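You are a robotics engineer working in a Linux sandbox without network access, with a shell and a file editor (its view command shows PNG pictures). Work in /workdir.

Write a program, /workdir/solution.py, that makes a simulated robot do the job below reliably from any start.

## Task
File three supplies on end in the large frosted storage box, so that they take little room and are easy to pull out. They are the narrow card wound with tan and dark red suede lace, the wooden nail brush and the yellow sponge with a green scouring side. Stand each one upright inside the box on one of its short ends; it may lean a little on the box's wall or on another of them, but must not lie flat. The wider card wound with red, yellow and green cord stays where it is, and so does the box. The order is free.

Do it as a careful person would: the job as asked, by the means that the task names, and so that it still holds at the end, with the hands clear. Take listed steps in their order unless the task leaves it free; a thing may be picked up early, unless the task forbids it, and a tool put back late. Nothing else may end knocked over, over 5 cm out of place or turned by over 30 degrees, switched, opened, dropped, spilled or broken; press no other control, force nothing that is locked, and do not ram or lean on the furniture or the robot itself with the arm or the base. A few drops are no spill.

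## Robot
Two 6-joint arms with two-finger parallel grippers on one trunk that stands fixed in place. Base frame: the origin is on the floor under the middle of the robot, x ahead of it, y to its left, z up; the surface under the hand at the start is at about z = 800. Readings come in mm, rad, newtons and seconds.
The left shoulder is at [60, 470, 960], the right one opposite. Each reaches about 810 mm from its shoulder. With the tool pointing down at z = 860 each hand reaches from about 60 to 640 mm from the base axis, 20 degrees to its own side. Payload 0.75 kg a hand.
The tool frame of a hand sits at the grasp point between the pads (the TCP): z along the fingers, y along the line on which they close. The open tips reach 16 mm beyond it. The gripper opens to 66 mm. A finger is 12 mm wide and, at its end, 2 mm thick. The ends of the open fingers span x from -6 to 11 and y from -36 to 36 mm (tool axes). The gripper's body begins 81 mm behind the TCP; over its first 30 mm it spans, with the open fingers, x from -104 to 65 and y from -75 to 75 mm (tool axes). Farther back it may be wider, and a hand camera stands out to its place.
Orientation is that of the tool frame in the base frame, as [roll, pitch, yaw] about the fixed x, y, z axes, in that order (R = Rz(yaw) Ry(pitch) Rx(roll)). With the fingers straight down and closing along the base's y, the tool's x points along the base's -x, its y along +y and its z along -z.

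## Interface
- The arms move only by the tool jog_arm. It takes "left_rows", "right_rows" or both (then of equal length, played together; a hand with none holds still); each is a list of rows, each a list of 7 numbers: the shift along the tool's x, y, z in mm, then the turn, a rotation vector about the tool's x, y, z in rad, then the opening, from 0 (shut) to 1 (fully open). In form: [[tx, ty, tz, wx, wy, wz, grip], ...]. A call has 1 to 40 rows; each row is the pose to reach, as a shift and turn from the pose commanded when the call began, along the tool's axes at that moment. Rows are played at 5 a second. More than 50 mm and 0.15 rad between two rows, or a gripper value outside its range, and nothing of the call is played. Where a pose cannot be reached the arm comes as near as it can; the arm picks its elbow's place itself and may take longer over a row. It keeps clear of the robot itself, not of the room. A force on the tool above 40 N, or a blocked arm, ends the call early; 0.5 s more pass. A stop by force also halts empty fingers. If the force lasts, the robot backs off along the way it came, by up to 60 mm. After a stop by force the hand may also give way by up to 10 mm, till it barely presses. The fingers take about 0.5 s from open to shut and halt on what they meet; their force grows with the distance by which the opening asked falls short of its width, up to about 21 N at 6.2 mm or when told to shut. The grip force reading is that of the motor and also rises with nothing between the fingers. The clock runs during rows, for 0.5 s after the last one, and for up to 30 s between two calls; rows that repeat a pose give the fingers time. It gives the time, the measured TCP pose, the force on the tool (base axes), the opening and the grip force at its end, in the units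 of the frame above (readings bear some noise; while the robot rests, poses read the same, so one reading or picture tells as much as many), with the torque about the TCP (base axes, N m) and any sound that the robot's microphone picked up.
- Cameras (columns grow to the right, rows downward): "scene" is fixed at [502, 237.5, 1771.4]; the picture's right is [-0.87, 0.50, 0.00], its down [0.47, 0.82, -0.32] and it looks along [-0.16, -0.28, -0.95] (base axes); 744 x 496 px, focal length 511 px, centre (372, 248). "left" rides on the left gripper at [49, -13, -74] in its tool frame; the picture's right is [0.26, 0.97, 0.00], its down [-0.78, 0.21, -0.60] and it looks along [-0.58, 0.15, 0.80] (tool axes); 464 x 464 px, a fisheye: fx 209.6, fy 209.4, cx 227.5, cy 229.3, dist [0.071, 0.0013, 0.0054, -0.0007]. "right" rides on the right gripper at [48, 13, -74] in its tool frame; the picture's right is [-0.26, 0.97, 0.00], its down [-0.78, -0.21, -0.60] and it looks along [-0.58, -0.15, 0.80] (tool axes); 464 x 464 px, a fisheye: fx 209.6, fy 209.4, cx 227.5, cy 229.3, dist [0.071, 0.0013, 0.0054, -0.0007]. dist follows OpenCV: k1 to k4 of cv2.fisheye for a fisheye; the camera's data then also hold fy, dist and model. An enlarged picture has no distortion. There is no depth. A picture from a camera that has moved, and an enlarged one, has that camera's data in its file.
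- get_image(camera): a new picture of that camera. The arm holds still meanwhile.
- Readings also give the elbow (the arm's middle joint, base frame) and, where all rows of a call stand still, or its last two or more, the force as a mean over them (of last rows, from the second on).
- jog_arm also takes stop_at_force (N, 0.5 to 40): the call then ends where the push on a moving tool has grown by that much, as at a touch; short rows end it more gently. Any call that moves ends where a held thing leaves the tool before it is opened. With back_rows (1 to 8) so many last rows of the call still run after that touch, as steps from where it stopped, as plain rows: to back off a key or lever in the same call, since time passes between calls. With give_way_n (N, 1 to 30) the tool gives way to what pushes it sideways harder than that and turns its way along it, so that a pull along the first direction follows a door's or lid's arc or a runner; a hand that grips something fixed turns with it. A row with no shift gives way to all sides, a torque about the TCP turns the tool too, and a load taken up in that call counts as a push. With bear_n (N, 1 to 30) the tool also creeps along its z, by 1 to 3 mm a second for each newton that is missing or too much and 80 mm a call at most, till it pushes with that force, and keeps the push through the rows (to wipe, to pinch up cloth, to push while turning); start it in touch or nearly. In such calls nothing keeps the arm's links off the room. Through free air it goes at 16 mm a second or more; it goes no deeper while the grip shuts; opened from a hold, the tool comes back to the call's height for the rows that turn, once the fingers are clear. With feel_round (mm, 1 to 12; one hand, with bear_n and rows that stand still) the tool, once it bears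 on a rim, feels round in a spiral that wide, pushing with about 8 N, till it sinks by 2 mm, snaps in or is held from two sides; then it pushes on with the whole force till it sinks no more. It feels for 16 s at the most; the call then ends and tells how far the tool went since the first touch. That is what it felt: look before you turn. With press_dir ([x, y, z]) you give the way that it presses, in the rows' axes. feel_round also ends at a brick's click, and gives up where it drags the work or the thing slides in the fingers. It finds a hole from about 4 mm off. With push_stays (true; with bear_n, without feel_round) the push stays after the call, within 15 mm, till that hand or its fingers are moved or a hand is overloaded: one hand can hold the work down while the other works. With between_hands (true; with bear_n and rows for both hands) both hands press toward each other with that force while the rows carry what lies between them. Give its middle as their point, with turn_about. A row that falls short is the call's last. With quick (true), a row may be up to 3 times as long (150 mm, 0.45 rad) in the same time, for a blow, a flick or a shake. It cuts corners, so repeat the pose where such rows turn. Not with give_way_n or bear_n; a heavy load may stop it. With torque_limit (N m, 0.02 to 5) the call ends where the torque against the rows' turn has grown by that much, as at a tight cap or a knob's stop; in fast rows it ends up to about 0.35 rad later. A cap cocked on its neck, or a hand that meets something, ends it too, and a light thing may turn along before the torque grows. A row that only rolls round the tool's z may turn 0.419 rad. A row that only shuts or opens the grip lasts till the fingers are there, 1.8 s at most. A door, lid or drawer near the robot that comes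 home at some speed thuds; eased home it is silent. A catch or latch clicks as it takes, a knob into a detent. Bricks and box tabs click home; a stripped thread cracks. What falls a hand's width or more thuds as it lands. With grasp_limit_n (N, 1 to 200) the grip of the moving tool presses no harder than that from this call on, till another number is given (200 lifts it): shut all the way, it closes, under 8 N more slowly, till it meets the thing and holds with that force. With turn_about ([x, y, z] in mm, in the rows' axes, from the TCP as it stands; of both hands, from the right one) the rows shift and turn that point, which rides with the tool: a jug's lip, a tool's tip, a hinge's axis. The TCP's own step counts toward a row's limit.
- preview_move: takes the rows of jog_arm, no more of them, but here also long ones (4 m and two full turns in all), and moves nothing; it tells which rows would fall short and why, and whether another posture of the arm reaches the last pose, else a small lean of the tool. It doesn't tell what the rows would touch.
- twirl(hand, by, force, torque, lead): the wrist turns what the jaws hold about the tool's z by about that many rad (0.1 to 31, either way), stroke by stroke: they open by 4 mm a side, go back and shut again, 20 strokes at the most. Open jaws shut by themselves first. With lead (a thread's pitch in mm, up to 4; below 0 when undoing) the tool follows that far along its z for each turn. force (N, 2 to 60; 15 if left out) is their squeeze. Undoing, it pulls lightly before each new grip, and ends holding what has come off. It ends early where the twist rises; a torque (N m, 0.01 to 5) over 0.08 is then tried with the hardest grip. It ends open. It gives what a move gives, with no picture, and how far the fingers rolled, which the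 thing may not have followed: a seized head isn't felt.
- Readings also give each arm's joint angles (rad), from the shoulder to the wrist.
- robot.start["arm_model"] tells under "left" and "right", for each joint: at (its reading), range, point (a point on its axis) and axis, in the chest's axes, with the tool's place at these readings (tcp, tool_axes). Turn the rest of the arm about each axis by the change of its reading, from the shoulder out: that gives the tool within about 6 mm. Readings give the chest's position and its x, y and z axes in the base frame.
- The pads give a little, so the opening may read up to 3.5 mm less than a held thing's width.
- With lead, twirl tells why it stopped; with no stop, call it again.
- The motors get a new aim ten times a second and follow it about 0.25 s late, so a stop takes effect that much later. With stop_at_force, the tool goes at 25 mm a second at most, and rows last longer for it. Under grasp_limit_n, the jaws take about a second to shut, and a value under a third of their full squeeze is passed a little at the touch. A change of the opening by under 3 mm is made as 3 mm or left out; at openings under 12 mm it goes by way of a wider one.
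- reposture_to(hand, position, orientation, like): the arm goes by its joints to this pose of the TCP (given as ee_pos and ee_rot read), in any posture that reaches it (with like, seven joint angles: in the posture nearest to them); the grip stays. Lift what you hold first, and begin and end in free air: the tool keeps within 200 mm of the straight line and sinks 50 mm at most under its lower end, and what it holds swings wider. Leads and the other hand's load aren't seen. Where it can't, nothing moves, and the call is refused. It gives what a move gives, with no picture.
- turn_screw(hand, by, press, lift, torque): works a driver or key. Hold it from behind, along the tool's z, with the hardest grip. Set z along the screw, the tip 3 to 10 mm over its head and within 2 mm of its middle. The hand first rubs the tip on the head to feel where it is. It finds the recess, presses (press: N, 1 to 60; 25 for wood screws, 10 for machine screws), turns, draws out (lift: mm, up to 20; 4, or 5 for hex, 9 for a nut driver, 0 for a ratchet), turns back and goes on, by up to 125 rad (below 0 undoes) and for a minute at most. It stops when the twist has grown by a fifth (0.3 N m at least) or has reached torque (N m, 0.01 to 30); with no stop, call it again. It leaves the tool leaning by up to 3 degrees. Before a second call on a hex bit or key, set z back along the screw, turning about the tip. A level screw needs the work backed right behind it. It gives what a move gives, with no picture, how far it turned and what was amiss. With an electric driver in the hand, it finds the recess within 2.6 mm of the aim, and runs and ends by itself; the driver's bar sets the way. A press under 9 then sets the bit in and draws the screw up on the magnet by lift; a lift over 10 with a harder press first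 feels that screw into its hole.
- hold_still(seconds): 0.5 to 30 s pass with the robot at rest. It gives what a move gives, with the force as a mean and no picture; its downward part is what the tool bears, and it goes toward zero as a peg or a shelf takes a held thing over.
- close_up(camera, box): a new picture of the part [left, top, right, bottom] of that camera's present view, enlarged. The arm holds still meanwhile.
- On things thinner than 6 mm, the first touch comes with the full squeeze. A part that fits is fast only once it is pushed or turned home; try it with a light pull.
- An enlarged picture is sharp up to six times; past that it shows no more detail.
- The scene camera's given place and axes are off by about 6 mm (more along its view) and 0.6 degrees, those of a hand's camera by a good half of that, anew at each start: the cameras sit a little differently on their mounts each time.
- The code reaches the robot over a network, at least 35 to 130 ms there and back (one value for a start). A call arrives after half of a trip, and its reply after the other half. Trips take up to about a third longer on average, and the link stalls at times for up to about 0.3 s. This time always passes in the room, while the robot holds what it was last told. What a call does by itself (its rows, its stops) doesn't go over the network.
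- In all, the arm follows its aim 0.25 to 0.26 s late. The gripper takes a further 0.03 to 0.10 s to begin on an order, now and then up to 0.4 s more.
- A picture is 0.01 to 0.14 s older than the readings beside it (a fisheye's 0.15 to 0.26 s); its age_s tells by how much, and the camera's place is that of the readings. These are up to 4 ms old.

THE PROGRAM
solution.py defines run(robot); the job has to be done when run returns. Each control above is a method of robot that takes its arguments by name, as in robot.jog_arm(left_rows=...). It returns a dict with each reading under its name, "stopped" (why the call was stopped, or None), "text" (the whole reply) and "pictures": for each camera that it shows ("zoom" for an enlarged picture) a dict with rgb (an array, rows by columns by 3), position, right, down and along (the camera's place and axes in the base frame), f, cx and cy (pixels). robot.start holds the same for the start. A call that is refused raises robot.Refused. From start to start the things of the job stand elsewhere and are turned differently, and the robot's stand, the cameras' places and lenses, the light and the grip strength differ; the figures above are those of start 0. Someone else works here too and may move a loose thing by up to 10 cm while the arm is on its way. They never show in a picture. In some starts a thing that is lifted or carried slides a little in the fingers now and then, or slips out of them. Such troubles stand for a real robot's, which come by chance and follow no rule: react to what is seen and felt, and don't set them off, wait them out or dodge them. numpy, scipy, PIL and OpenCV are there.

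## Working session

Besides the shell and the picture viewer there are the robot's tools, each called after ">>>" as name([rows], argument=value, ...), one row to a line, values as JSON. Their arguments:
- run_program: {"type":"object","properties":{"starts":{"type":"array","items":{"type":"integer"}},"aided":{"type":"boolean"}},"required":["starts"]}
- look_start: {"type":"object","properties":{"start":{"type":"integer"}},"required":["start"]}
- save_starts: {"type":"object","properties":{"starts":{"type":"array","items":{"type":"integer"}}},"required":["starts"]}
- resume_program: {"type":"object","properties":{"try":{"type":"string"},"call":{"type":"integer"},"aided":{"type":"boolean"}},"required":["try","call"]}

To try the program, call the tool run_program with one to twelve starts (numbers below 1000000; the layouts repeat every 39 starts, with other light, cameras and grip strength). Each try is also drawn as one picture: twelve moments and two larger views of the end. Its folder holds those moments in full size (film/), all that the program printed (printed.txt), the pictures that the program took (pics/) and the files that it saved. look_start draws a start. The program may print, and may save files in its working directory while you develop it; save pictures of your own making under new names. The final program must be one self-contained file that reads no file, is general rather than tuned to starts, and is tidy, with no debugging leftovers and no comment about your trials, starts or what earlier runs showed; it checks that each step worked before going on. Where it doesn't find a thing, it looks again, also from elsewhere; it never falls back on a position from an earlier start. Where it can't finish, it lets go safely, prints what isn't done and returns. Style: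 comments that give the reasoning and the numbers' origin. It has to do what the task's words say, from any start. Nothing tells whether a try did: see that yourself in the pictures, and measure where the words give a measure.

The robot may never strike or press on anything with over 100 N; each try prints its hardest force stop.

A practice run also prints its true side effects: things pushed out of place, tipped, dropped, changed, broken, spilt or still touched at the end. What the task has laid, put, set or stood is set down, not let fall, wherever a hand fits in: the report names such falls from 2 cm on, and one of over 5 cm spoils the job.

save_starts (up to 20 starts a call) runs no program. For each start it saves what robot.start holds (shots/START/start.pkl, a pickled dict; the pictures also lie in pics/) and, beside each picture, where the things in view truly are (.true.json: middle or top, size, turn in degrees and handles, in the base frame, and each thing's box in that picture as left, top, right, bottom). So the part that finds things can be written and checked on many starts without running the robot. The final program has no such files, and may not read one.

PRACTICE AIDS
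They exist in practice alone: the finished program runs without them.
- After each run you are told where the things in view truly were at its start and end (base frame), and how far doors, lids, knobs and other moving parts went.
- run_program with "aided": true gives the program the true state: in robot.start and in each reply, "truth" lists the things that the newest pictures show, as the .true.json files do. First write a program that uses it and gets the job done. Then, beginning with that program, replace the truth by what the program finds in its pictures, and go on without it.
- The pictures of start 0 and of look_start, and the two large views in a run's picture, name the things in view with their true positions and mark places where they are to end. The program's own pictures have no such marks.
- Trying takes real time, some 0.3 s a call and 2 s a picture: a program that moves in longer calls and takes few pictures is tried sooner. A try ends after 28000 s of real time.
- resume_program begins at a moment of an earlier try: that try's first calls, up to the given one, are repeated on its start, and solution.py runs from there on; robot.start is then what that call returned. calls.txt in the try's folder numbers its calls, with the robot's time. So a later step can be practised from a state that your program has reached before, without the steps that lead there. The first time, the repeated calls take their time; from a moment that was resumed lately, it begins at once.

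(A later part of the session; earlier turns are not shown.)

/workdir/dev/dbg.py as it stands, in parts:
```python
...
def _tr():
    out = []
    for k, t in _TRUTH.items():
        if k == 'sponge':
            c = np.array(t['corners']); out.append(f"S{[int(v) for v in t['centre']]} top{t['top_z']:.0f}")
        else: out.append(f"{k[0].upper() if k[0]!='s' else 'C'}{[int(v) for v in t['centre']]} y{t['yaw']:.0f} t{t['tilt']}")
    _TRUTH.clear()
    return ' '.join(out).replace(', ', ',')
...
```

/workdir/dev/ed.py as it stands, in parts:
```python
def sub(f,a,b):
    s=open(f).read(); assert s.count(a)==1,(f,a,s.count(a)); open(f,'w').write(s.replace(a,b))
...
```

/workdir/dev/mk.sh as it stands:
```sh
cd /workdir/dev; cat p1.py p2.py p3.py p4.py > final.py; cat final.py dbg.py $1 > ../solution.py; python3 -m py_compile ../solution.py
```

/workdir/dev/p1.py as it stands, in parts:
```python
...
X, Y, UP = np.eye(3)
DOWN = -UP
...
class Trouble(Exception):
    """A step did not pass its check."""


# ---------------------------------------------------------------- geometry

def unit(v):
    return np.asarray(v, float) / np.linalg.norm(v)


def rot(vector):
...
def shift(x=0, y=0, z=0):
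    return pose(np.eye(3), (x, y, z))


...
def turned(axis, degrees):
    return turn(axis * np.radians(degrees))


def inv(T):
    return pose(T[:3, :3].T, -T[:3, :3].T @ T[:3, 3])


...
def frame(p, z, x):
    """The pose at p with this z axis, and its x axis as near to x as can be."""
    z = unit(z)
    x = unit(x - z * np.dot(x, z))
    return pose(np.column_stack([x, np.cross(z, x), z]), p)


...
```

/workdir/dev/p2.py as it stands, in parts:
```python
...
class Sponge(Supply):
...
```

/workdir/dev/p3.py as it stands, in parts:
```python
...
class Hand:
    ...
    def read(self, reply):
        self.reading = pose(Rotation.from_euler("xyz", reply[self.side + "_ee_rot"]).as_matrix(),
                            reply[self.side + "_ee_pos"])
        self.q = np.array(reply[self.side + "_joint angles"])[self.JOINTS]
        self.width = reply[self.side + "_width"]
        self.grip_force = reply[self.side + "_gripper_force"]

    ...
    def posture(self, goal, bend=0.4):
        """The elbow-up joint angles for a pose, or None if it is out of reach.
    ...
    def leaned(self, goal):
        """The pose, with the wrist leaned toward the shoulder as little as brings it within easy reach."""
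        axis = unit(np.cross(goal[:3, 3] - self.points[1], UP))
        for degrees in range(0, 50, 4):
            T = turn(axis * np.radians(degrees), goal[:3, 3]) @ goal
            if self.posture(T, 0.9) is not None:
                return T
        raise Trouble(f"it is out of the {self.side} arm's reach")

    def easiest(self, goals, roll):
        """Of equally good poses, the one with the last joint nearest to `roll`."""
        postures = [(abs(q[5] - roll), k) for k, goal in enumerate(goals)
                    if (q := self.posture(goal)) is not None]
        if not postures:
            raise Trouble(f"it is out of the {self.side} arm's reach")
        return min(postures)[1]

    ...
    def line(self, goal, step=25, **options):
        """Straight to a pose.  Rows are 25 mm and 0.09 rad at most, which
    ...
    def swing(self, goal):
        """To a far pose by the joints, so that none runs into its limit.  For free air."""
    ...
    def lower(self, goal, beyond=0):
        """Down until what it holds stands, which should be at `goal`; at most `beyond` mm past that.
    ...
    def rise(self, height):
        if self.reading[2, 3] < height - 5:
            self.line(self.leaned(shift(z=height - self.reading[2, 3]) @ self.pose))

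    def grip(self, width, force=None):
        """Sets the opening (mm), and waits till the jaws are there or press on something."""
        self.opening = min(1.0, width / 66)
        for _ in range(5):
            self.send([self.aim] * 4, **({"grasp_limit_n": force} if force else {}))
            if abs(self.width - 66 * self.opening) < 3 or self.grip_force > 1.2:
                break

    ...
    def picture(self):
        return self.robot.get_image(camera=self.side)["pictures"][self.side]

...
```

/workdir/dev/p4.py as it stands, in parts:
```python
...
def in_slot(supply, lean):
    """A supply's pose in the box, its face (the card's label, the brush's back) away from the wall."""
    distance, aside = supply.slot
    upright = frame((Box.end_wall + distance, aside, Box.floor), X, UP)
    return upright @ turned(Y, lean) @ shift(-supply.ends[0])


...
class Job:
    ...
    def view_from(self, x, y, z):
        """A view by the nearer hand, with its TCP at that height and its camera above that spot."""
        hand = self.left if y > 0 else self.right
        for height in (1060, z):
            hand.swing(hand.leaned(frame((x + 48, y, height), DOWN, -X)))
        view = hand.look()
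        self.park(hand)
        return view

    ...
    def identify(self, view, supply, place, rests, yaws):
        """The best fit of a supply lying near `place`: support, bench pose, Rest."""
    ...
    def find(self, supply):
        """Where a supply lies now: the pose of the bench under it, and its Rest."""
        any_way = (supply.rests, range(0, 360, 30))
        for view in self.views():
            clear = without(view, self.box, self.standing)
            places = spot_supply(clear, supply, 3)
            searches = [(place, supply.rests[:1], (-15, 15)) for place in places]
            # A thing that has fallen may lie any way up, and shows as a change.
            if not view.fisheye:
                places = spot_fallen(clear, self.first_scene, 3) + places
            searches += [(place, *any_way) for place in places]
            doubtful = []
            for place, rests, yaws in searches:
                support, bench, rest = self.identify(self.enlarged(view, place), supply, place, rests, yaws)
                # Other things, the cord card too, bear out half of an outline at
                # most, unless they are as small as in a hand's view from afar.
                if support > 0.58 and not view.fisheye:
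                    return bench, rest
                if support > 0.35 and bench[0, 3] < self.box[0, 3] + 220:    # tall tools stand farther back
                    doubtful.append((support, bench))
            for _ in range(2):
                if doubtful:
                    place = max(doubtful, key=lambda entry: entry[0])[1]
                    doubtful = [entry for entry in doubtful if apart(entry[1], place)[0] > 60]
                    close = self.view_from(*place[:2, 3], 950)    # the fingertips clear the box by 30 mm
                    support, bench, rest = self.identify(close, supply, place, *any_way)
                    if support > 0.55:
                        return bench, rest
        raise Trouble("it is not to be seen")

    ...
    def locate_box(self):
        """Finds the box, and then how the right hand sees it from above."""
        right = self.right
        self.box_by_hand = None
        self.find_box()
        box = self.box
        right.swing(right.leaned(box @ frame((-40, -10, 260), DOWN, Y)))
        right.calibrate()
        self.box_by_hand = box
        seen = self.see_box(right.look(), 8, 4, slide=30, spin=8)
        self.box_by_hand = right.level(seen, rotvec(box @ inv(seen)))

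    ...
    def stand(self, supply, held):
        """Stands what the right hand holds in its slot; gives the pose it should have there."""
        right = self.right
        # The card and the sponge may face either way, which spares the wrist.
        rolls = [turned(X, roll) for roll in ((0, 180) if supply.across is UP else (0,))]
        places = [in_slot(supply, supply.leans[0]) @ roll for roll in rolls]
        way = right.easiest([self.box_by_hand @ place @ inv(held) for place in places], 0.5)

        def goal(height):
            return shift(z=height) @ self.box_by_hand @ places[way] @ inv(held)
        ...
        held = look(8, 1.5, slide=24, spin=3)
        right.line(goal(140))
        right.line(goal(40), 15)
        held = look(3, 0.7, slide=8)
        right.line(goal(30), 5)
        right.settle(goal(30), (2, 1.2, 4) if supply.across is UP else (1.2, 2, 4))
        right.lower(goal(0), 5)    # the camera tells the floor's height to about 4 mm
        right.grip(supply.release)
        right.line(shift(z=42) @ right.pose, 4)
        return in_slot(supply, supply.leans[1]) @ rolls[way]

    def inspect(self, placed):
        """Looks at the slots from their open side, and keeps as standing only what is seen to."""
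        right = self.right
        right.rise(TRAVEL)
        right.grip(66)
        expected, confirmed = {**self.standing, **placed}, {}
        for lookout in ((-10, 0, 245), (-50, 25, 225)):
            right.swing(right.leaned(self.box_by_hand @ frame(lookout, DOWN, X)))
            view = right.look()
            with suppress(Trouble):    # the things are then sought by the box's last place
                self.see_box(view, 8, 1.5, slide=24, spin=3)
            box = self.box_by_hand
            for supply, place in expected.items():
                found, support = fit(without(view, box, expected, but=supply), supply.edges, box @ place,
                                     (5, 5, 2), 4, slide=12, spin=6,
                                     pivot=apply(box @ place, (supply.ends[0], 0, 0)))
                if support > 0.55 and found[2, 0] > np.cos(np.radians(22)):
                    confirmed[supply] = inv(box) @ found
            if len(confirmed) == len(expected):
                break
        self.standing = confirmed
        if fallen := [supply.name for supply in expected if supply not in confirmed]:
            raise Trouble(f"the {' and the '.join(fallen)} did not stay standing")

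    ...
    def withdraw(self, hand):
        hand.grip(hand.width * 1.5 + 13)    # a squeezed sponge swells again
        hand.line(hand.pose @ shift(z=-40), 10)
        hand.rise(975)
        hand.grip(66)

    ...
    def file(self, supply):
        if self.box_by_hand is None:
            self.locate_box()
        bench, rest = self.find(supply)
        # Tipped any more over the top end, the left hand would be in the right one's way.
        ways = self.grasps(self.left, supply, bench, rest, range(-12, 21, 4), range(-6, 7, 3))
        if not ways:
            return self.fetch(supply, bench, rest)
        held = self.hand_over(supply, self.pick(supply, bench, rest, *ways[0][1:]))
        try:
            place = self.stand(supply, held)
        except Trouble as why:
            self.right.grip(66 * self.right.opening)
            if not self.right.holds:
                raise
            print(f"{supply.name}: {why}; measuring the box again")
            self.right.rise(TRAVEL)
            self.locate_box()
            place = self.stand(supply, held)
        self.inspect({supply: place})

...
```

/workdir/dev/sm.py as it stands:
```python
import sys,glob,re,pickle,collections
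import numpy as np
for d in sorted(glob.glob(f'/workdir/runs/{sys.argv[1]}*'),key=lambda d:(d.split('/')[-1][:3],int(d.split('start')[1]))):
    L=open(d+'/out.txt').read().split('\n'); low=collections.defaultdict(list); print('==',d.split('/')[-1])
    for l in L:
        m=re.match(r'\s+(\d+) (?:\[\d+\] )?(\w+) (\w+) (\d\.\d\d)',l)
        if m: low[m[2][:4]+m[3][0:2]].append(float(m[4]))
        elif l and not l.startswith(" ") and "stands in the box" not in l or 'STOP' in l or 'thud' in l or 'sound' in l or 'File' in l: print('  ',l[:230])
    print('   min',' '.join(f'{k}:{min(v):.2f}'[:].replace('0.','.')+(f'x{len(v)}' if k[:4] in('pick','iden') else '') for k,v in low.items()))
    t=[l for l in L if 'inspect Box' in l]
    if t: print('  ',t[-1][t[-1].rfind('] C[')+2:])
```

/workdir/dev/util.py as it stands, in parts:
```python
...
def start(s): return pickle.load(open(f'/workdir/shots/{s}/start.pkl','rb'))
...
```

```bash
cd /workdir/runs; grep -h "lower" 02[5-9]_*/out.txt | grep -o "C\[[^]]*\] y[-0-9]* t[0-9.]*" | awk '{print $3}' | sort | uniq -c; cat 029_start30/out.txt | cut -c1-180 | head -50; ls 029_start30 | head -100 | tr '\n' ' '
```

```text
      2 t0
      5 t78
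     25 t79
     25 t80
      4 t81
      4 t88
     23 t89
      2 t90
    1 [2] calibrate tips 0.96 [ 0.1  2.1 -2.2] [-0.2 -0.   0.1] 
    2 [6] calibrate tips 0.97 [ 1.2 -0.8 -0.2] [ 0.1 -0.  -0.1] 
    3 [8] find_box Box 0.92 [ 1.9 -0.9 -2.3] [-0.1 -0.  -0.9] 
    4 [10] locate_box Box 0.71 [ 8.   1.  -3.7] [-0.8 -1.8  1.4] 
    5 identify Card 0.77 rest 0 [309. 146. 794.] 19
    6 [16] pick Card 0.81 [-3.9  3.5 -3.8] [-4.4 -2.5  1.5] [0.14, 0.15, 0.15, 0.24, 0.25, 0.25, 0.79, 0.8, 0.81]
      settle 1 [-0.9 -0.4  1.6]
    7 [20] pick Card 0.72 [ 4.6 -3.3 -1.1] [ 2.1  2.1 -0.3] 
      settle 0 [-1.3 -0.2 -1.4]
    8 [22] pick Card 0.73 [-0.5 -0.1  0.4] [0.4 0.1 0.1] 
      [23] down [ 0.7  1.2 -1.2]
      [24] left shut 59.5 9.2
    9 [26] lhld Card 0.78 [-0.8  1.1 10.3] [-1.6 -6.2  0. ]
  picked ->  [16.5  1.1 21.5] axis [ 0.985 -0.004  0.171] [ 0.171 -0.014 -0.985]
      settle 0 [-0.5 -0.  -1.1]
   10 [30] lhld Card 0.66 [-3.8  0.2  0.1] [0.  0.  0.3]
   11 [33] hand_over Card 0.94 [-2.2  8.6 -4.3] [ 2.8 -4.2 -0.9] 
   12 [35] hand_over Card 0.93 [-2.4 -2.  -1.6] [-0.7  0.1  0.1] 
      settle 0 [1.1 0.2 0.5]
      [39] right shut 0.7 32.8
   13 [42] hand_over Card 0.66 [ 1.5  3.5 -3.1] [ 0.5  1.2 -0. ] 
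  handed ->  [-0.7  0.  50.5] axis [-0.016 -0.    -1.   ] [-0.  1. -0.]
   14 [46] rhld Card 0.76 [ 2.3 -1.5 13.3] [0.8 0.1 0.9]
   15 [46] stand Box 0.72 [-2.5 -5.  -3.7] [-1.4  0.6 -0.4] 
   16 [49] rhld Card 0.77 [ 2.3 -1.4 14.4] [1.  0.1 0.7]
   17 [49] stand Box 0.78 [-1.   2.7  2.9] [ 0.6 -0.4  0.8] 
      settle 2 [-0.9 -0.6  0.2]
      lower [4.0, 3.1, 2.1, 3.0, 3.0, 0.8, 0.5, 0.0] [ 3.7 -0.   0.2] C[451,-363,860] y-155 t89 N[304,418,817] y-77 t0 S[407,373,816] top832 F[357,-259,852] y-64 t0
   18 [68] inspect Box 0.83 [4.8 3.2 1.9] [ 0.4 -0.6 -0.4] C[456,-369,857] y-155 t81 N[304,418,817] y-77 t0 S[407,373,816] top832 F[357,-259,852] y-64 t0
   19 [68] inspect Card 0.94 [ 2.6 -2.3 -1.5] [ 0.   6.1 -0.2] 
   20 identify Sponge 0.95 rest 0 [405. 362. 805.] 102
   21 [75] pick Sponge 1.00 [ 1.3 12.4 -1.9] [ 1.  -4.4  1. ] [0.17, 0.22, 0.25, 0.28, 0.37, 1.0, 1.0, 1.0, 1.0]
      settle 0 [0.2 0.2 1.6]
   22 [78] pick Sponge 0.99 [4.6 0.9 1. ] [0.3 2.8 0.2] 
      settle 1 [-0.5 -0.1 -0.1]
   23 [81] pick Sponge 0.99 [-0.2 -0.6  0.1] [-0.2  1.4  0. ] 
      [82] down [-1.4 -0.3 -0.6]
      [83] down [ 0.7 -0.6  2.2]
      [84] down [-0.  -0.2 -1.8]
      [85] down [ 1.3  0.5 -0.2]
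      [86] left shut 56.2 3.1
   24 [88] lhld Sponge 0.86 [ 0.4  0.3 -0.5] [ 0.2  0.  -1.3]
  picked ->  [11.   0.3  5. ] axis [ 1.    -0.022  0.005] [ 0.005 -0.015 -1.   ]
      settle 0 [-1.4  1.7  0.2]
   25 [91] lhld Sponge 0.89 [ 0.4  0.4 -0.2] [ 0.3  0.7 -0. ]
      settle 0 [-0.3 -1.   0.1]
      [95] right shut 27.5 1.8
   26 [98] hand_over Sponge 0.98 [1.9 0.1 0.9] [-0.3 -0.8 -0.4] 
  handed ->  [-1.3  0.  34.8] axis [ 0.013  0.    -1.   ] [0. 1. 0.]
   27 [102] rhld Sponge 0.77 [ 1.4 -2.2 -4.1] [2.3 0.5 1.8]
calls.txt film film.png out.txt pics printed.txt scene.pkl solution.py v001_calibrate_tips.pkl v002_calibrate_tips.pkl v003_find_box_Box.pkl v004_locate_box_Box.pkl v005_identify_Card.pkl v006_pick_Card.pkl v007_pick_Card.pkl v008_pick_Card.pkl v009_heldl_Card.pkl v010_heldl_Card.pkl v011_hand_over_Card.pkl v012_hand_over_Card.pkl v013_hand_over_Card.pkl v014_heldr_Card.pkl v015_stand_Box.pkl v016_heldr_Card.pkl v017_stand_Box.pkl v018_inspect_Box.pkl v019_inspect_Card.pkl v020_identify_Sponge.pkl v021_pick_Sponge.pkl v022_pick_Sponge.pkl v023_pick_Sponge.pkl v024_heldl_Sponge.pkl v025_heldl_Sponge.pkl v026_hand_over_Sponge.pkl v027_heldr_Sponge.pkl v028_stand_Box.pkl v029_heldr_Sponge.pkl v030_stand_Box.pkl v031_inspect_Box.pkl v032_inspect_Card.pkl v033_inspect_Sponge.pkl v034_identify_Brush.pkl v035_pick_Brush.pkl v036_pick_Brush.pkl v037_heldl_Brush.pkl v038_heldl_Brush.pkl v039_hand_over_Brush.pkl v040_heldr_Brush.pkl v041_stand_Box.pkl v042_heldr_Brush.pkl v043_stand_Box.pkl v044_inspect_Box.pkl v045_inspect_Card.pkl v046_inspect_Sponge.pkl v047_inspect_Brush.pkl 
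```

```bash
cd /workdir/dev; cat ed.py; cp p3.py p3.bak032; cp p4.py p4.bak032; cp p1.py p1.bak032; cp p2.py p2.bak032
cat > x1.py <<'EOF'
from ed import *
sub('p1.py', '''    """A step did not pass its check."""
''', '''    """A step did not pass its check."""


class OutOfReach(Trouble):
    """An arm cannot get to a pose; it has not set out for it."""

    def __init__(self, side):
        super().__init__(f"it is out of the {side} arm's reach")
''')
s = open('p3.py').read()
s = s.replace('''raise Trouble(f"it is out of the {self.side} arm's reach")''', 'raise OutOfReach(self.side)')
open('p3.py', 'w').write(s)
sub('p4.py', '''        for height in (1060, z):
            hand.swing(hand.leaned(frame((x + 48, y, height), DOWN, -X)))
''', '''        for place in [hand.leaned(frame((x + 48, y, height), DOWN, -X)) for height in (1060, z)]:
            hand.swing(place)
''')
sub('p4.py', '''                    close = self.view_from(*place[:2, 3], 950)    # the fingertips clear the box by 30 mm
                    support, bench, rest = self.identify(close, supply, place, *any_way)
                    if support > 0.55:
                        return bench, rest
''', '''                    with suppress(OutOfReach):
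                        close = self.view_from(*place[:2, 3], 950)    # the fingertips clear the box by 30 mm
                        support, bench, rest = self.identify(close, supply, place, *any_way)
                        if support > 0.55:
                            return bench, rest
''')
sub('p4.py', '''        right = self.right
        # The card and the sponge may face either way, which spares the wrist.
        rolls = [turned(X, roll) for roll in ((0, 180) if supply.across is UP else (0,))]
        places = [in_slot(supply, supply.leans[0]) @ roll for roll in rolls]
        way = right.easiest([self.box_by_hand @ place @ inv(held) for place in places], 0.5)

        def goal(height):
            return shift(z=height) @ self.box_by_hand @ places[way] @ inv(held)
''', '''        right = self.right

        def goal(height):
            return shift(z=height) @ self.box_by_hand @ in_slot(supply, supply.leans[0]) @ inv(held)
''')
sub('p4.py', '''        right.line(shift(z=42) @ right.pose, 4)
        return in_slot(supply, supply.leans[1]) @ rolls[way]
''', '''        right.line(shift(z=42) @ right.pose, 4)
''')
sub('p4.py', '''"""Stands what the right hand holds in its slot; gives the pose it should have there."""''', '''"""Stands what the right hand holds in its slot."""''')
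sub('p4.py', '''    def inspect(self, placed):''', '''    def inspect(self, newest):''')
sub('p4.py', '''{**self.standing, **placed}, {}''', '''{**self.standing, newest: in_slot(newest, newest.leans[1])}, {}''')
sub('p4.py', '''            place = self.stand(supply, held)
        except''', '''            self.stand(supply, held)
        except''')
sub('p4.py', '''            place = self.stand(supply, held)
        self.inspect({supply: place})''', '''            self.stand(supply, held)
        self.inspect(supply)''')
sub('p4.py', '''        hand.grip(hand.width * 1.5 + 13)    # a squeezed sponge swells again
        hand.line(hand.pose @ shift(z=-40), 10)
        hand.rise(975)
''', '''        """Opens and backs out.  The sponge all but fills the open jaws and
        can ride up in them; closing them over it tells, and it is put down again."""
        here, wide = hand.pose, hand.holds and hand.width > 45
        for _ in range(4):
            hand.grip(hand.width * 1.5 + 13)    # a squeezed sponge swells again
            hand.line(here @ shift(z=-40), 10)
            if wide:
                hand.grip(0, Sponge.squeeze)
            if not hand.holds:
                break
            hand.lower(here)
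        hand.rise(975)
''')
EOF
python3 x1.py
cat > e11.py <<'EOF'

_ho = Job.hand_over; _DROPPED = __import__('collections').Counter()
def hand_over(s, supply, held):
    _DROPPED[supply] += 1
    if supply is Sponge and _DROPPED[supply] < 5: raise Trouble('injected failure')
    if supply is Brush and _DROPPED[supply] < 2: raise Trouble('injected failure')
    if supply is Card and _DROPPED[supply] < 2:
        left = s.left
        rng = np.random.default_rng(int(s.robot.start['left_ee_pos'][0] * 10) + sum(_DROPPED.values()))
        here = left.pose
        left.line(shift(z=40) @ here)
        for _ in range(200):
            goal = shift(s.box[0, 3] + 20, rng.uniform(200, 330), 900) @ turned(UP, rng.uniform(0, 360)) @ frame((0, 0, 0), DOWN, X) @ turned(X, rng.choice([-1, 1]) * rng.uniform(40, 70))
            goal[:2, 3] = here[:2, 3] * .6 + .4 * np.array([s.box[0, 3] + 20, here[1, 3]])
            if left.posture(goal, 0.9) is not None and left.posture(goal, 0.9)[4] > .7 and abs(left.posture(goal, 0.9)[3]) < 1.4: break
        try: left.rise(980); left.swing(shift(z=80) @ goal); left.line(goal)
        except Trouble as why: print('inject', why)
        left.grip(66); left.line(shift(z=90) @ left.pose); left.picture(); print('DROP', _tr())
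        raise Trouble('injected drop')
    return _ho(s, supply, held)
Job.hand_over = hand_over
EOF
sh mk.sh e11.py; grep -n "def withdraw" -A 18 p4.py
```

```text
def sub(f,a,b):
    s=open(f).read(); assert s.count(a)==1,(f,a,s.count(a)); open(f,'w').write(s.replace(a,b))
def between(f,a,b,new):
    s=open(f).read(); i=s.index(a); j=s.index(b,i) if b else len(s); open(f,'w').write(s[:i]+new+s[j:])
398:    def withdraw(self, hand):
399-        """Opens and backs out.  The sponge all but fills the open jaws and
400-        can ride up in them; closing them over it tells, and it is put down again."""
401-        here, wide = hand.pose, hand.holds and hand.width > 45
402-        for _ in range(4):
403-            hand.grip(hand.width * 1.5 + 13)    # a squeezed sponge swells again
404-            hand.line(here @ shift(z=-40), 10)
405-            if wide:
406-                hand.grip(0, Sponge.squeeze)
407-            if not hand.holds:
408-                break
409-            hand.lower(here)
410-        hand.rise(975)
411-        hand.grip(66)
412-
413-    def set_down(self, hand):
414-        refuge = self.refuge[hand]
415-        if apart(hand.pose, refuge)[0] > 70:
416-            hand.rise(TRAVEL)
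```

>>> run_program(starts=[46,47,24,13], aided=true)

```text
start 46: the program ran to its end; ended at 842 s after 468 calls; force stops 0; side effects: none; picture: runs/033_start46/film.png
truly, at the start (base frame, mm): suede lace card middle [260.0, 165.0, 812.0], turned 135.0 degrees; frosted storage box top [324.0, -99.0, 803.0], turned 70.0 degrees; nail brush middle [280.0, 280.0, 817.0], turned 0.0 degrees; sponge middle [284.0, 369.0, 816.0]; hammer middle [525.0, -500.0, 816.0], turned -90.0 degrees; coil winder crank middle [653.0, -370.0, 903.0], turned to 0.0 degrees (shut 0.0, open 360.0); punch guide middle [685.0, -545.0, 836.0], turned to -0.0 degrees (shut 0.0, open 100.0); copper ring middle [522.0, 545.0, 807.0], turned -90.0 degrees; stamping jig middle [680.0, -545.0, 821.0], turned -90.0 degrees; copper wire reel middle [684.0, -320.0, 848.0], turned to 0.0 degrees (shut 0.0, open 360.0); hole press ram middle [670.0, -700.0, 921.0], slid to 0.0 (shut 0.0, open 28.0); ring dish middle [540.0, 550.0, 808.0], turned -90.0 degrees; gold ring middle [556.0, 536.0, 807.0], turned -90.0 degrees; hole press lever middle [731.0, -667.0, 983.0], turned to -0.0 degrees (shut 0.0, open 123.0); silver ring middle [548.0, 568.0, 807.0], turned -90.0 degrees; pliers middle [541.0, -773.0, 808.0], turned 0.0 degrees
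truly, at the end (base frame, mm): suede lace card middle [312.0, -245.0, 857.0], turned 160.0 degrees; frosted storage box top [324.0, -99.0, 803.0], turned 70.0 degrees; nail brush middle [250.0, -215.0, 850.0], turned 70.0 degrees; sponge middle [330.0, -193.0, 851.0]; frosted storage box middle [324.0, -99.0, 852.0], turned 70.0 degrees; polishing cloth middle [568.0, 110.0, 813.0], its own corners [[630.0, 95.0, 811.0], [612.0, 156.0, 815.0], [499.0, 143.0, 811.0], [521.0, 61.0, 811.0]], 46% lying open; rouge cloth middle [574.0, 115.0, 813.0], its own corners [[639.0, 102.0, 813.0], [620.0, 156.0, 813.0], [511.0, 127.0, 814.0], [525.0, 72.0, 813.0]], 100% lying open; gold chain spool middle [674.0, 199.0, 834.0], turned -90.0 degrees; silver chain spool middle [681.0, 118.0, 829.0], turned -90.0 degrees; clear cord bag middle [651.0, -2.0, 822.0]; ring dish middle [540.0, 550.0, 808.0], turned -90.0 degrees; leather cord card middle [680.0, 16.0, 817.0], turned -90.0 degrees; coil winder crank middle [653.0, -370.0, 903.0], turned to 0.0 degrees (shut 0.0, open 360.0)
truly, parts that move: coil winder crank turns from 0 (shut) to 360 (open) degrees: 0 at the start, 0 to 0 on the way, 0 at the end; punch guide turns from 0 (shut) to 100 (open) degrees: -0 at the start, -0 to -0 on the way, -0 at the end; copper wire reel turns from 0 (shut) to 360 (open) degrees: 0 at the start, 0 to 0 on the way, 0 at the end; hole press ram slides from 0 (shut) to 28 (open) mm: 0 at the start, 0 to 0 on the way, 0 at the end; hole press lever turns from 0 (shut) to 123 (open) degrees: -0 at the start, -0 to -0 on the way, -0 at the end; spray bottle trigger turns from 0 (shut) to 20 (open) degrees: -0 at the start, -0 to -0 on the way, -0 at the end; punch case lid turns from 0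 (shut) to 105 (open) degrees: -0 at the start, -0 to -0 on the way, -0 at the end

start 47: the program ran to its end; ended at 784 s after 426 calls; force stops 0; side effects: none; picture: runs/033_start47/film.png
truly, at the start (base frame, mm): suede lace card middle [308.0, 86.0, 812.0], turned 180.0 degrees; frosted storage box top [332.0, -171.0, 803.0], turned 77.0 degrees; nail brush middle [302.0, 233.0, 817.0], turned -168.0 degrees; sponge middle [352.0, 324.0, 816.0]; frosted storage box middle [332.0, -171.0, 852.0], turned 77.0 degrees; polishing cloth middle [618.0, 60.0, 813.0], its own corners [[680.0, 45.0, 811.0], [662.0, 106.0, 815.0], [549.0, 93.0, 811.0], [571.0, 11.0, 811.0]], 46% lying open; rouge cloth middle [624.0, 65.0, 813.0], its own corners [[689.0, 52.0, 813.0], [670.0, 106.0, 813.0], [561.0, 77.0, 814.0], [575.0, 22.0, 813.0]], 100% lying open; copper ring middle [572.0, 495.0, 807.0], turned -90.0 degrees; ring dish middle [590.0, 500.0, 808.0], turned -90.0 degrees; gold ring middle [606.0, 486.0, 807.0], turned -90.0 degrees; clear cord bag middle [701.0, -52.0, 822.0]; leather cord card middle [730.0, -35.0, 817.0], turned -90.0 degrees; brass bangle middle [700.0, 465.0, 808.0], turned -90.0 degrees; silver chain spool middle [731.0, 68.0, 829.0], turned -90.0 degrees; silver display tray middle [595.0, 635.0, 804.0], turned -86.0 degrees; gold chain spool middle [724.0, 149.0, 834.0], turned -90.0 degrees
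truly, at the end (base frame, mm): suede lace card middle [336.0, -318.0, 857.0], turned 167.0 degrees; frosted storage box top [332.0, -171.0, 803.0], turned 77.0 degrees; nail brush middle [265.0, -293.0, 850.0], turned -104.0 degrees; sponge middle [347.0, -263.0, 851.0]; frosted storage box middle [332.0, -171.0, 852.0], turned 77.0 degrees; polishing cloth middle [618.0, 60.0, 813.0], its own corners [[680.0, 45.0, 811.0], [662.0, 106.0, 815.0], [549.0, 93.0, 811.0], [571.0, 11.0, 811.0]], 46% lying open; rouge cloth middle [624.0, 65.0, 813.0], its own corners [[689.0, 52.0, 813.0], [670.0, 106.0, 813.0], [561.0, 77.0, 814.0], [575.0, 22.0, 813.0]], 100% lying open; gold chain spool middle [724.0, 149.0, 834.0], turned -90.0 degrees; ring dish middle [590.0, 500.0, 808.0], turned -90.0 degrees; silver chain spool middle [731.0, 68.0, 829.0], turned -90.0 degrees; clear cord bag middle [701.0, -52.0, 822.0]
truly, parts that move: spray bottle trigger turns from 0 (shut) to 20 (open) degrees: -0 at the start, -0 to -0 on the way, -0 at the end; coil winder crank turns from 0 (shut) to 360 (open) degrees: 0 at the start, 0 to 0 on the way, 0 at the end; copper wire reel turns from 0 (shut) to 360 (open) degrees: 0 at the start, 0 to 0 on the way, 0 at the end

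start 24: the program ran to its end; ended at 963 s after 518 calls; force stops 0; side effects: none; picture: runs/033_start24/film.png
truly, at the start (base frame, mm): suede lace card middle [480.0, -25.0, 812.0], turned 58.0 degrees; frosted storage box top [385.0, -267.0, 803.0], turned 94.0 degrees; nail brush middle [424.0, 358.0, 817.0], turned 145.0 degrees; sponge middle [379.0, 219.0, 816.0]; frosted storage box middle [385.0, -267.0, 852.0], turned 94.0 degrees; polishing cloth middle [668.0, 60.0, 813.0], its own corners [[730.0, 45.0, 811.0], [712.0, 106.0, 815.0], [599.0, 93.0, 811.0], [621.0, 11.0, 811.0]], 46% lying open; copper ring middle [622.0, 495.0, 807.0], turned -90.0 degrees; gold chain spool middle [774.0, 149.0, 834.0], turned -90.0 degrees; gold ring middle [656.0, 486.0, 807.0], turned -90.0 degrees; ring dish middle [640.0, 500.0, 808.0], turned -90.0 degrees
truly, at the end (base frame, mm): suede lace card middle [431.0, -405.0, 857.0], turned -176.0 degrees; frosted storage box top [385.0, -267.0, 803.0], turned 94.0 degrees; nail brush middle [360.0, -404.0, 850.0], turned -86.0 degrees; sponge middle [430.0, -344.0, 851.0]; frosted storage box middle [385.0, -267.0, 852.0], turned 94.0 degrees; polishing cloth middle [668.0, 60.0, 813.0], its own corners [[730.0, 45.0, 811.0], [712.0, 106.0, 815.0], [599.0, 93.0, 811.0], [621.0, 11.0, 811.0]], 46% lying open; coil winder crank middle [753.0, -420.0, 903.0], turned to 0.0 degrees (shut 0.0, open 360.0); copper ring middle [622.0, 495.0, 807.0], turned -90.0 degrees; ring dish middle [640.0, 500.0, 808.0], turned -90.0 degrees; gold ring middle [656.0, 486.0, 807.0], turned -90.0 degrees
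truly, parts that move: spray bottle trigger turns from 0 (shut) to 20 (open) degrees: -0 at the start, -0 to -0 on the way, -0 at the end; copper wire reel turns from 0 (shut) to 360 (open) degrees: 0 at the start, 0 to 0 on the way, 0 at the end; coil winder crank turns from 0 (shut) to 360 (open) degrees: 0 at the start, 0 to 0 on the way, 0 at the end; punch case lid turns from 0 (shut) to 105 (open) degrees: -0 at the start, -0 to -0 on the way, -0 at the end; ultrasonic cleaner start key slides from 0 (shut) to 2 (open) mm: -0 at the start, -0 to -0 on the way, -0 at the end

start 13: the program ran to its end; ended at 1109 s after 579 calls; force stops 0; side effects: none; picture: runs/033_start13/film.png
truly, at the start (base frame, mm): suede lace card middle [392.0, 126.0, 812.0], turned 102.0 degrees; nail brush middle [367.0, 424.0, 817.0], turned -10.0 degrees; sponge middle [495.0, 316.0, 816.0]; frosted storage box middle [408.0, -116.0, 852.0], turned -91.0 degrees; polishing cloth middle [668.0, 160.0, 813.0], its own corners [[730.0, 145.0, 811.0], [712.0, 206.0, 815.0], [599.0, 193.0, 811.0], [621.0, 111.0, 811.0]], 46% lying open; rouge cloth middle [674.0, 165.0, 813.0], its own corners [[740.0, 152.0, 813.0], [720.0, 206.0, 813.0], [611.0, 177.0, 814.0], [625.0, 122.0, 813.0]], 100% lying open; ring dish middle [640.0, 600.0, 808.0], turned -90.0 degrees; clear cord bag middle [751.0, 48.0, 822.0]
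truly, at the end (base frame, mm): suede lace card middle [385.0, 87.0, 804.0], turned 80.0 degrees; frosted storage box top [408.0, -116.0, 803.0], turned -91.0 degrees; nail brush middle [373.0, -250.0, 850.0], turned 88.0 degrees; sponge middle [444.0, -199.0, 851.0]; copper ring middle [622.0, 595.0, 807.0], turned -90.0 degrees; hammer middle [625.0, -450.0, 816.0], turned -90.0 degrees; spray bottle middle [615.0, 875.0, 935.0], turned -90.0 degrees; pliers middle [641.0, -723.0, 808.0], turned 0.0 degrees; ring dish middle [640.0, 600.0, 808.0], turned -90.0 degrees; silver ring middle [648.0, 618.0, 807.0], turned -90.0 degrees; gold ring middle [656.0, 586.0, 807.0], turned -90.0 degrees; silver display tray middle [645.0, 735.0, 804.0], turned -86.0 degrees
truly, parts that move: spray bottle trigger turns from 0 (shut) to 20 (open) degrees: -0 at the start, -0 to -0 on the way, -0 at the end; coil winder crank turns from 0 (shut) to 360 (open) degrees: 0 at the start, 0 to 0 on the way, 0 at the end; copper wire reel turns from 0 (shut) to 360 (open) degrees: 0 at the start, 0 to 0 on the way, 0 at the end; punch case lid turns from 0 (shut) to 105 (open) degrees: -0 at the start, -0 to -0 on the way, -0 at the end; punch guide turns from 0 (shut) to 100 (open) degrees: -0 at the start, -0 to -0 on the way, -0 at the end
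```

```bash
cd /workdir; python3 dev/sm.py 033; grep -h "DROP" runs/033*/out.txt; grep -n "lower\|shut" runs/033_start46/out.txt | cut -c1-150
```

```text
== 033_start13
   DROP C[385,87,804] y80 t169 N[367,424,817] y-10 t0 S[495,316,816] top832 F[408,-116,852] y-91 t0
   suede lace card: injected drop
   suede lace card: neither hand can get at it where it lies
   sponge: injected failure
         [115] STOP stopped in row 2 (left hand): the held thing left the tool; the commanded pose is now the  lower<withdraw<let_go<work<run
   sponge: injected failure
   nail brush: injected failure
   suede lace card: neither hand can get at it where it lies
   suede lace card: neither hand can get at it where it lies
   sponge: injected failure
   sponge: injected failure
   suede lace card: neither hand can get at it where it lies
   suede lace card: neither hand can get at it where it lies
   suede lace card: neither hand can get at it where it lies
   suede lace card: neither hand can get at it where it lies
   suede lace card: neither hand can get at it where it lies
   suede lace card: neither hand can get at it where it lies
   suede lace card: NOT DONE
   END ['Brush', 'Sponge']
   min caliti:.94 findBo:.90 locaBo:.64 idenCa:.16x41 pickCa:.82x3 lhldCa:.86 idenSp:.92x5 pickSp:.98x15 lhldSp:.87 idenBr:.75x2 pickBr:.66x8 lhldBr:.67 handBr:.82 rhldBr:.95 stanBo:.84 inspBo:.79 inspBr:.99 handSp:.89 rhldSp:.86 inspSp:.89
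   C[385,87,804] y80 t169 N[373,-250,850] y88 t78 S[444,-199,851] top899 F[408,-116,852] y-91 t0
== 033_start24
         [65] STOP stopped in row 7 (left hand): the held thing left the tool; the commanded pose is now the  line<line<pick<file
   suede lace card: stopped in row 7 (left hand): the held thing left the tool; the commanded pose is now the measured one
   sponge: injected failure
   sponge: injected failure
   nail brush: injected failure
   nail brush: the left hand does not see it where it should be
         [244] STOP stopped in row 3 (left hand): the held thing left the tool; the commanded pose is now the  line<line<hand_over<file<work
   suede lace card: stopped in row 3 (left hand): the held thing left the tool; the commanded pose is now the measured one
   sponge: injected failure
   sponge: injected failure
   END ['Card', 'Brush', 'Sponge']
   min caliti:.89 findBo:.79 locaBo:.60 idenCa:.73x4 pickCa:.62x13 lhldCa:.73 idenSp:.93x5 pickSp:.88x12 lhldSp:.87 idenBr:.82x3 pickBr:.09x8 lhldBr:.88 handCa:.87 rhldCa:.76 stanBo:.66 inspBo:.56 inspCa:.95 handBr:1.00 rhldBr:.97 inspBr:.97 handSp:.99 rhldSp:.72 inspSp:.88
   C[431,-405,857] y-176 t79 N[360,-404,850] y-86 t78 S[430,-344,851] top899 F[385,-267,852] y94 t0
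== 033_start46
   DROP C[315,156,812] y-119 t0 N[280,280,817] y0 t0 S[284,369,816] top832 F[324,-99,852] y70 t0
   suede lace card: injected drop
         [62] STOP stopped in row 5 (left hand): the held thing left the tool; the commanded pose is now the  line<line<pick<file
   suede lace card: stopped in row 5 (left hand): the held thing left the tool; the commanded pose is now the measured one
   sponge: injected failure
   sponge: injected failure
   nail brush: injected failure
   sponge: injected failure
   sponge: injected failure
   END ['Brush', 'Card', 'Sponge']
   min caliti:.94 findBo:.91 locaBo:.58 idenCa:.75x3 pickCa:.63x10 lhldCa:.72 idenSp:.86x5 pickSp:.99x15 lhldSp:.84 idenBr:.87x2 pickBr:.73x6 lhldBr:.50 handBr:.71 rhldBr:.97 stanBo:.51 inspBo:.59 inspBr:.89 handCa:.81 rhldCa:.76 inspCa:.93 handSp:1.00 rhldSp:.70 inspSp:.83
   C[312,-245,857] y160 t79 N[250,-215,850] y70 t77 S[330,-193,851] top899 F[324,-99,852] y70 t0
== 033_start47
   DROP C[398,123,804] y33 t169 N[302,233,817] y-168 t0 S[352,324,816] top832 F[332,-171,852] y77 t0
   suede lace card: injected drop
   sponge: injected failure
   sponge: injected failure
   nail brush: injected failure
   sponge: injected failure
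         [327] heard: thud
   sponge: injected failure
   END ['Card', 'Brush', 'Sponge']
   min caliti:.92 findBo:.88 locaBo:.76 idenCa:.38x5 pickCa:.77x6 lhldCa:.65 handCa:.74 rhldCa:.77 stanBo:.53 inspBo:.74 inspCa:.92 idenSp:.79x5 pickSp:1.00x14 lhldSp:.84 idenBr:.88x2 pickBr:.71x5 lhldBr:.82 handBr:.97 rhldBr:.95 inspBr:.96 handSp:.98 rhldSp:.80 inspSp:.84
   C[336,-318,857] y167 t79 N[265,-293,850] y-104 t77 S[347,-263,851] top899 F[332,-171,852] y77 t0
DROP C[385,87,804] y80 t169 N[367,424,817] y-10 t0 S[495,316,816] top832 F[408,-116,852] y-91 t0
DROP C[315,156,812] y-119 t0 N[280,280,817] y0 t0 S[284,369,816] top832 F[324,-99,852] y70 t0
DROP C[398,123,804] y33 t169 N[302,233,817] y-168 t0 S[352,324,816] top832 F[332,-171,852] y77 t0
12:      [23] left shut 59.2 9.7
26:      [61] left shut 59.4 10.2
29:      [64] left shut 0.0 0.8
42:      [98] left shut 58.0 2.3
46:      [101] left shut 54.9 3.5
47:      lower [3.0, 4.3, 3.6, 1.9, 2.1] [-1.1 -0.7 -0.4] C[313,154,812] y-120 t0 N[280,280,817] y0 t0 S[283,378,816] top833
48:      [116] left shut 0.0 0.1
61:      [141] left shut 56.2 2.9
65:      [144] left shut 56.2 3.3
66:      lower [3.5, 2.5, 2.8, 3.1] [-1.7  1.3  1.1] C[313,154,812] y-120 t0 N[280,280,817] y0 t0 S[282,386,818] top834
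67:      [158] left shut 0.2 0.0
77:      [179] left shut 32.2 12.4
81:      [182] left shut 32.2 12.1
82:      lower [2.2, 2.8, 3.9, 2.7, 3.0] [-0.8  1.2  0. ] C[313,154,812] y-120 t0 N[280,286,817] y-1 t0 S[282,385,816] top832 F[324,-99,852] y70 t0
92:      [216] left shut 32.2 12.0
100:      [231] right shut 35.6 13.0
108:      lower [3.8, 2.2, 5.9, 1.9, 2.3, 0.3, 0.0] [0.7 0.5 0.7] C[313,154,812] y-120 t0 N[251,-210,851] y57 t84 S[282,385,816] top832 F[324,-99,852]
120:      [277] left shut 59.2 9.7
126:      [288] right shut 0.5 32.9
134:      lower [4.2, 3.3, 2.6, 2.3, 1.4, 0.2, 0.1] [1.9 0.8 3.9] C[314,-234,860] y159 t89 N[250,-215,850] y70 t78 S[282,385,816] top832 F[324,-99,852
148:      [332] left shut 56.3 3.3
152:      [335] left shut 56.3 3.0
153:      lower [3.2, 2.3, 3.1, 2.6, 2.6] [0.1 1.1 0.8] C[312,-245,857] y160 t79 N[250,-215,850] y70 t78 S[283,394,817] top833
154:      [350] left shut 1.8 6.0
155:      lower [2.8, 2.8, 2.1, 2.5, 1.5, 1.8, -0.5] [ 2.4 -1.9  2.8] C[312,-245,857] y160 t79 N[250,-215,850] y70 t78 S[290,417,819] top847
156:      [362] left shut 0.0 25.7
169:      [385] left shut 56.3 3.0
173:      [388] left shut 55.1 3.4
174:      lower [2.9, 2.5, 3.7, 2.7, 3.1] [-0.9  0.8 -1.1] C[312,-245,857] y160 t79 N[250,-215,850] y70 t78 S[289,436,816] top832
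175:      [403] left shut 0.2 0.1
188:      [430] left shut 56.3 3.0
194:      [439] right shut 26.3 2.6
202:      lower [2.9, 4.0, 2.6, 3.3, 1.6, 2.2, 2.5, 1.8, 0.2] [ 0.2  0.7 -5.2] C[312,-245,857] y160 t79 N[250,-215,850] y70 t77 S[331,-193,847] top892
```

View /workdir/runs/033_start13/film.png

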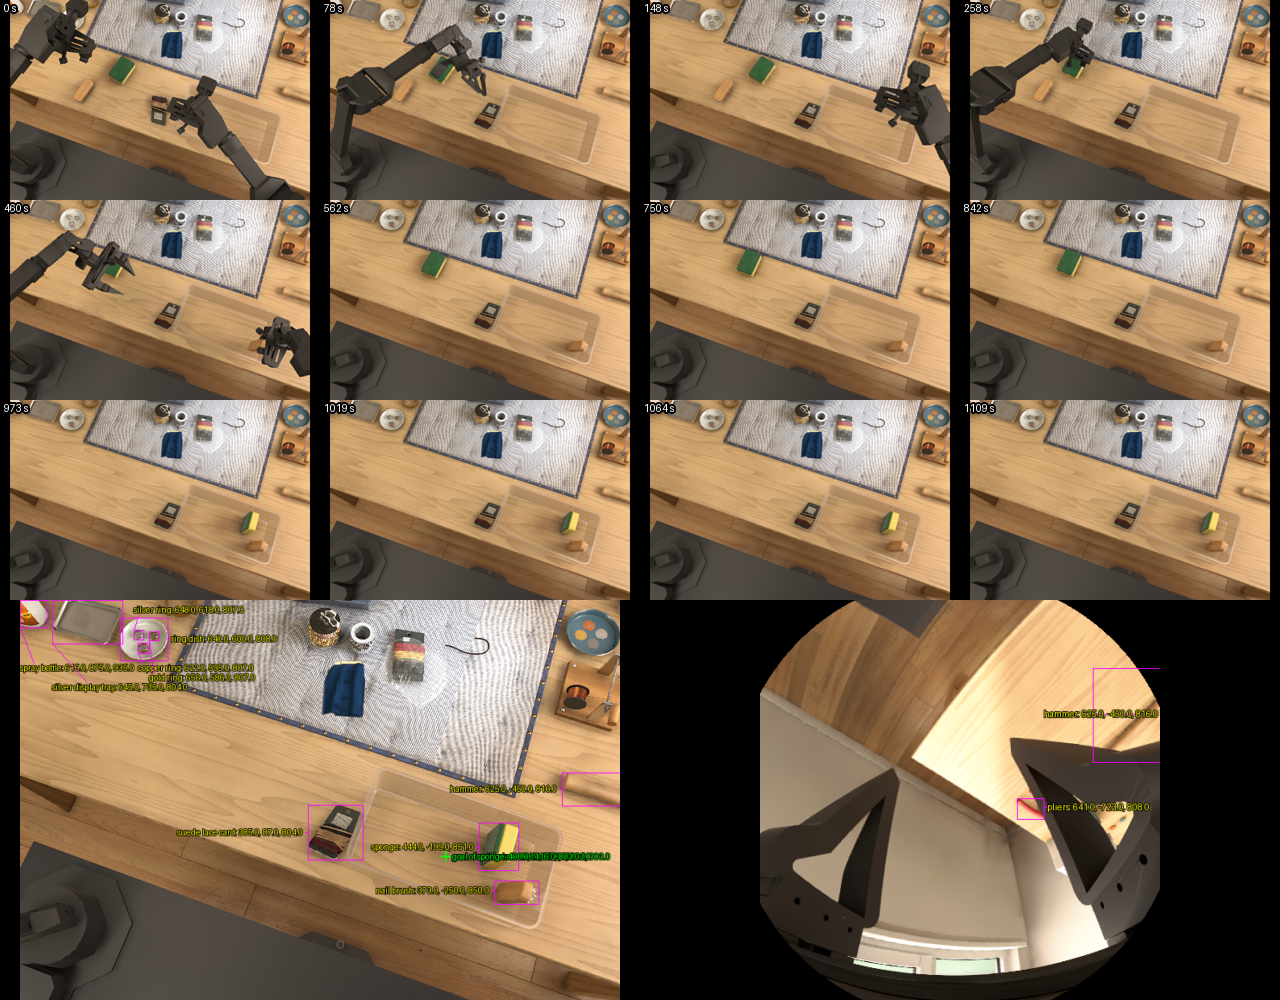

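```bash
cd /workdir/runs; grep -n -B7 -A6 "thud" 033_start47/out.txt | cut -c1-190; echo; grep -n -B7 -A6 "\[115\]" 033_start13/out.txt | cut -c1-190; sed -n 305,330p 033_start47/calls.txt | cut -c1-200; grep -h -A3 "sponge: injected" 033*/out.txt | grep "lower\|shut" | cut -c1-60
```

```text
134-      [307] left shut 56.6 2.2
135-   67 [309] lhld Sponge 0.87 [ 1.7  0.3 -1.5] [-0.8  0.5 -1.5]
136-  picked ->  [12.5  0.3  5.6] axis [ 1.    -0.026  0.008] [ 0.007 -0.014 -1.   ]
137-sponge: injected failure
138-      [310] left shut 56.6 2.8
139-      lower [2.9, 3.1, 2.5, 2.7, 3.7] [ 1.  -1.  -0.1] C[336,-318,857] y167 t79 N[265,-293,850] y-104 t77 S[300,322,817] top833
140-      [325] left shut 0.0 28.8
141:      [327] heard: thud
142-   68 [330] find_box Box 0.88 [0.5 1.2 6.6] [ 0.2 -0.8 -0.4] 
143-   69 [332] locate_box Box 0.82 [-20.4  -5.4  -2.8] [0.3 0.1 0.3] 
144-   70 identify Sponge 0.79 rest 0 [359. 352. 800.] 91
145-   71 [338] pick Sponge 1.00 [ -8.2 -12.6  -0.6] [-1.2 -2.  -0.4] [0.04, 0.14, 0.21, 0.29, 0.34, 1.0, 1.0, 1.0, 1.0]
146-      settle 0 [1.6 0.7 1.6]
147-   72 [341] pick Sponge 1.00 [ 3.1 -1.   0.2] [ 0.4  0.1 -0.1] 

36-      [86] left shut 57.0 2.3
37-   22 [88] lhld Sponge 0.96 [-0.5  0.2 -2.5] [ 2.2  1.  -2. ]
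38-  picked ->  [ 9.4  0.2 -0.2] axis [ 0.999 -0.035 -0.014] [-0.012  0.039 -0.999]
39-sponge: injected failure
40-      [89] left shut 57.0 2.2
41-      lower [2.9, 3.1, 3.1, 3.1, 2.5, 2.8, 2.3, 3.9] [ 1.3  1.1 -0.8] C[385,87,804] y80 t169 N[367,424,817] y-10 t0 S[497,324,816] top833
42-      [107] left shut 2.3 4.2
43:      [115] STOP stopped in row 2 (left hand): the held thing left the tool; the commanded pose is now the  lower<withdraw<let_go<work<run
44-   23 [119] find_box Box 0.93 [ 4.1 -0.9 -9.3] [-0.  -0.3  1. ] 
45-   24 [121] locate_box Box 0.69 [  3.5 -10.3  -1. ] [-0.   0.  -0.1] 
46-   25 identify Sponge 0.92 rest 0 [502. 351. 800.] 173
47-   26 [127] pick Sponge 1.00 [1.3 1.3 0.5] [-2.3  0.3  0.6] [0.26, 0.4, 0.47, 0.51, 0.53, 0.67, 0.72, 1.0, 1.0]
48-      settle 1 [1.5 0.  0.9]
49-   27 [131] pick Sponge 1.00 [ 0.1 -2.1 -0.1] [1.1 0.3 0.2] 
305 577.2 s jog_arm
306 579.5 s jog_arm
307 581.3 s jog_arm
308 583.3 s jog_arm
309 583.4 s get_image
310 584.9 s jog_arm
311 586.3 s jog_arm
312 587.9 s jog_arm
313 589.4 s jog_arm
314 590.8 s jog_arm
315 592.0 s jog_arm
316 594.6 s jog_arm
317 595.6 s jog_arm
318 596.5 s jog_arm
319 597.5 s jog_arm
320 598.5 s jog_arm
321 599.5 s jog_arm
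322 599.6 s get_image
323 601.6 s jog_arm
324 603.4 s jog_arm
325 608.8 s jog_arm
326 610.5 s jog_arm
327 612.3 s jog_arm
328 615.9 s jog_arm
329 616.0 s get_image
330 617.0 s close_up
      [89] left shut 57.0 2.2
      lower [2.9, 3.1, 3.1, 3.1, 2.5, 2.8, 2.3, 3.9] [ 1.3  
      [107] left shut 2.3 4.2
      [142] left shut 57.4 2.4
      lower [3.2, 3.1, 2.4, 2.6, 2.4, 1.6, 2.6, 2.8, 3.6, 2.
      [159] left shut 0.0 14.7
      [330] left shut 54.3 3.9
      lower [2.3, 2.6, 2.8, 4.4, 2.8, 3.0, 3.6] [ 1.3  2.1 -
      [347] left shut 0.0 0.1
      [375] left shut 57.0 2.9
      lower [2.0, 3.9, 3.4, 2.2, 3.7, 3.1, 3.4] [1.6 0.8 0. 
      [392] left shut 0.0 17.7
      [100] left shut 57.4 2.6
      lower [3.1, 2.7, 3.1, 2.5, 3.4, 2.8] [1.2 0.2 0.4] C[4
      [116] left shut 0.0 0.2
      [141] left shut 56.1 3.5
      lower [2.6, 2.9, 2.9, 3.1, 2.8, 4.7] [ 0.2 -0.8  0.1] 
      [157] left shut 0.0 25.5
      [337] left shut 56.1 2.9
      lower [3.0, 2.6, 4.0, 2.7, 2.7, 2.8] [ 0.1 -0.9  0.8] 
      [353] left shut 0.6 0.0
      [377] left shut 55.8 2.7
      lower [2.7, 4.0, 2.8, 2.2, 3.9, 2.8] [ 1.9 -0.6  0.9] 
      [393] left shut 1.6 6.1
      [101] left shut 54.9 3.5
      lower [3.0, 4.3, 3.6, 1.9, 2.1] [-1.1 -0.7 -0.4] C[313
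      [116] left shut 0.0 0.1
      [144] left shut 56.2 3.3
      lower [3.5, 2.5, 2.8, 3.1] [-1.7  1.3  1.1] C[313,154,
      [158] left shut 0.2 0.0
      [335] left shut 56.3 3.0
      lower [3.2, 2.3, 3.1, 2.6, 2.6] [0.1 1.1 0.8] C[312,-2
      [350] left shut 1.8 6.0
      [388] left shut 55.1 3.4
      lower [2.9, 2.5, 3.7, 2.7, 3.1] [-0.9  0.8 -1.1] C[312
      [403] left shut 0.2 0.1
      [127] left shut 56.4 2.3
      lower [2.9, 2.7, 2.6, 3.2, 3.2] [ 0.2 -1.4  0.9] C[337
      [142] left shut 0.0 25.7
      [170] left shut 56.3 2.6
      lower [2.9, 3.5, 3.1, 2.9, 2.6, 3.3] [ 0.6 -0.4 -0.9] 
      [186] left shut 2.2 3.6
      [310] left shut 56.6 2.8
      lower [2.9, 3.1, 2.5, 2.7, 3.7] [ 1.  -1.  -0.1] C[336
      [325] left shut 0.0 28.8
      [351] left shut 55.1 3.2
      lower [4.5, 2.4, 2.9, 2.6, 3.2, 2.5] [ 1.6 -1.  -0.9] 
      [367] left shut 0.7 0.1
```

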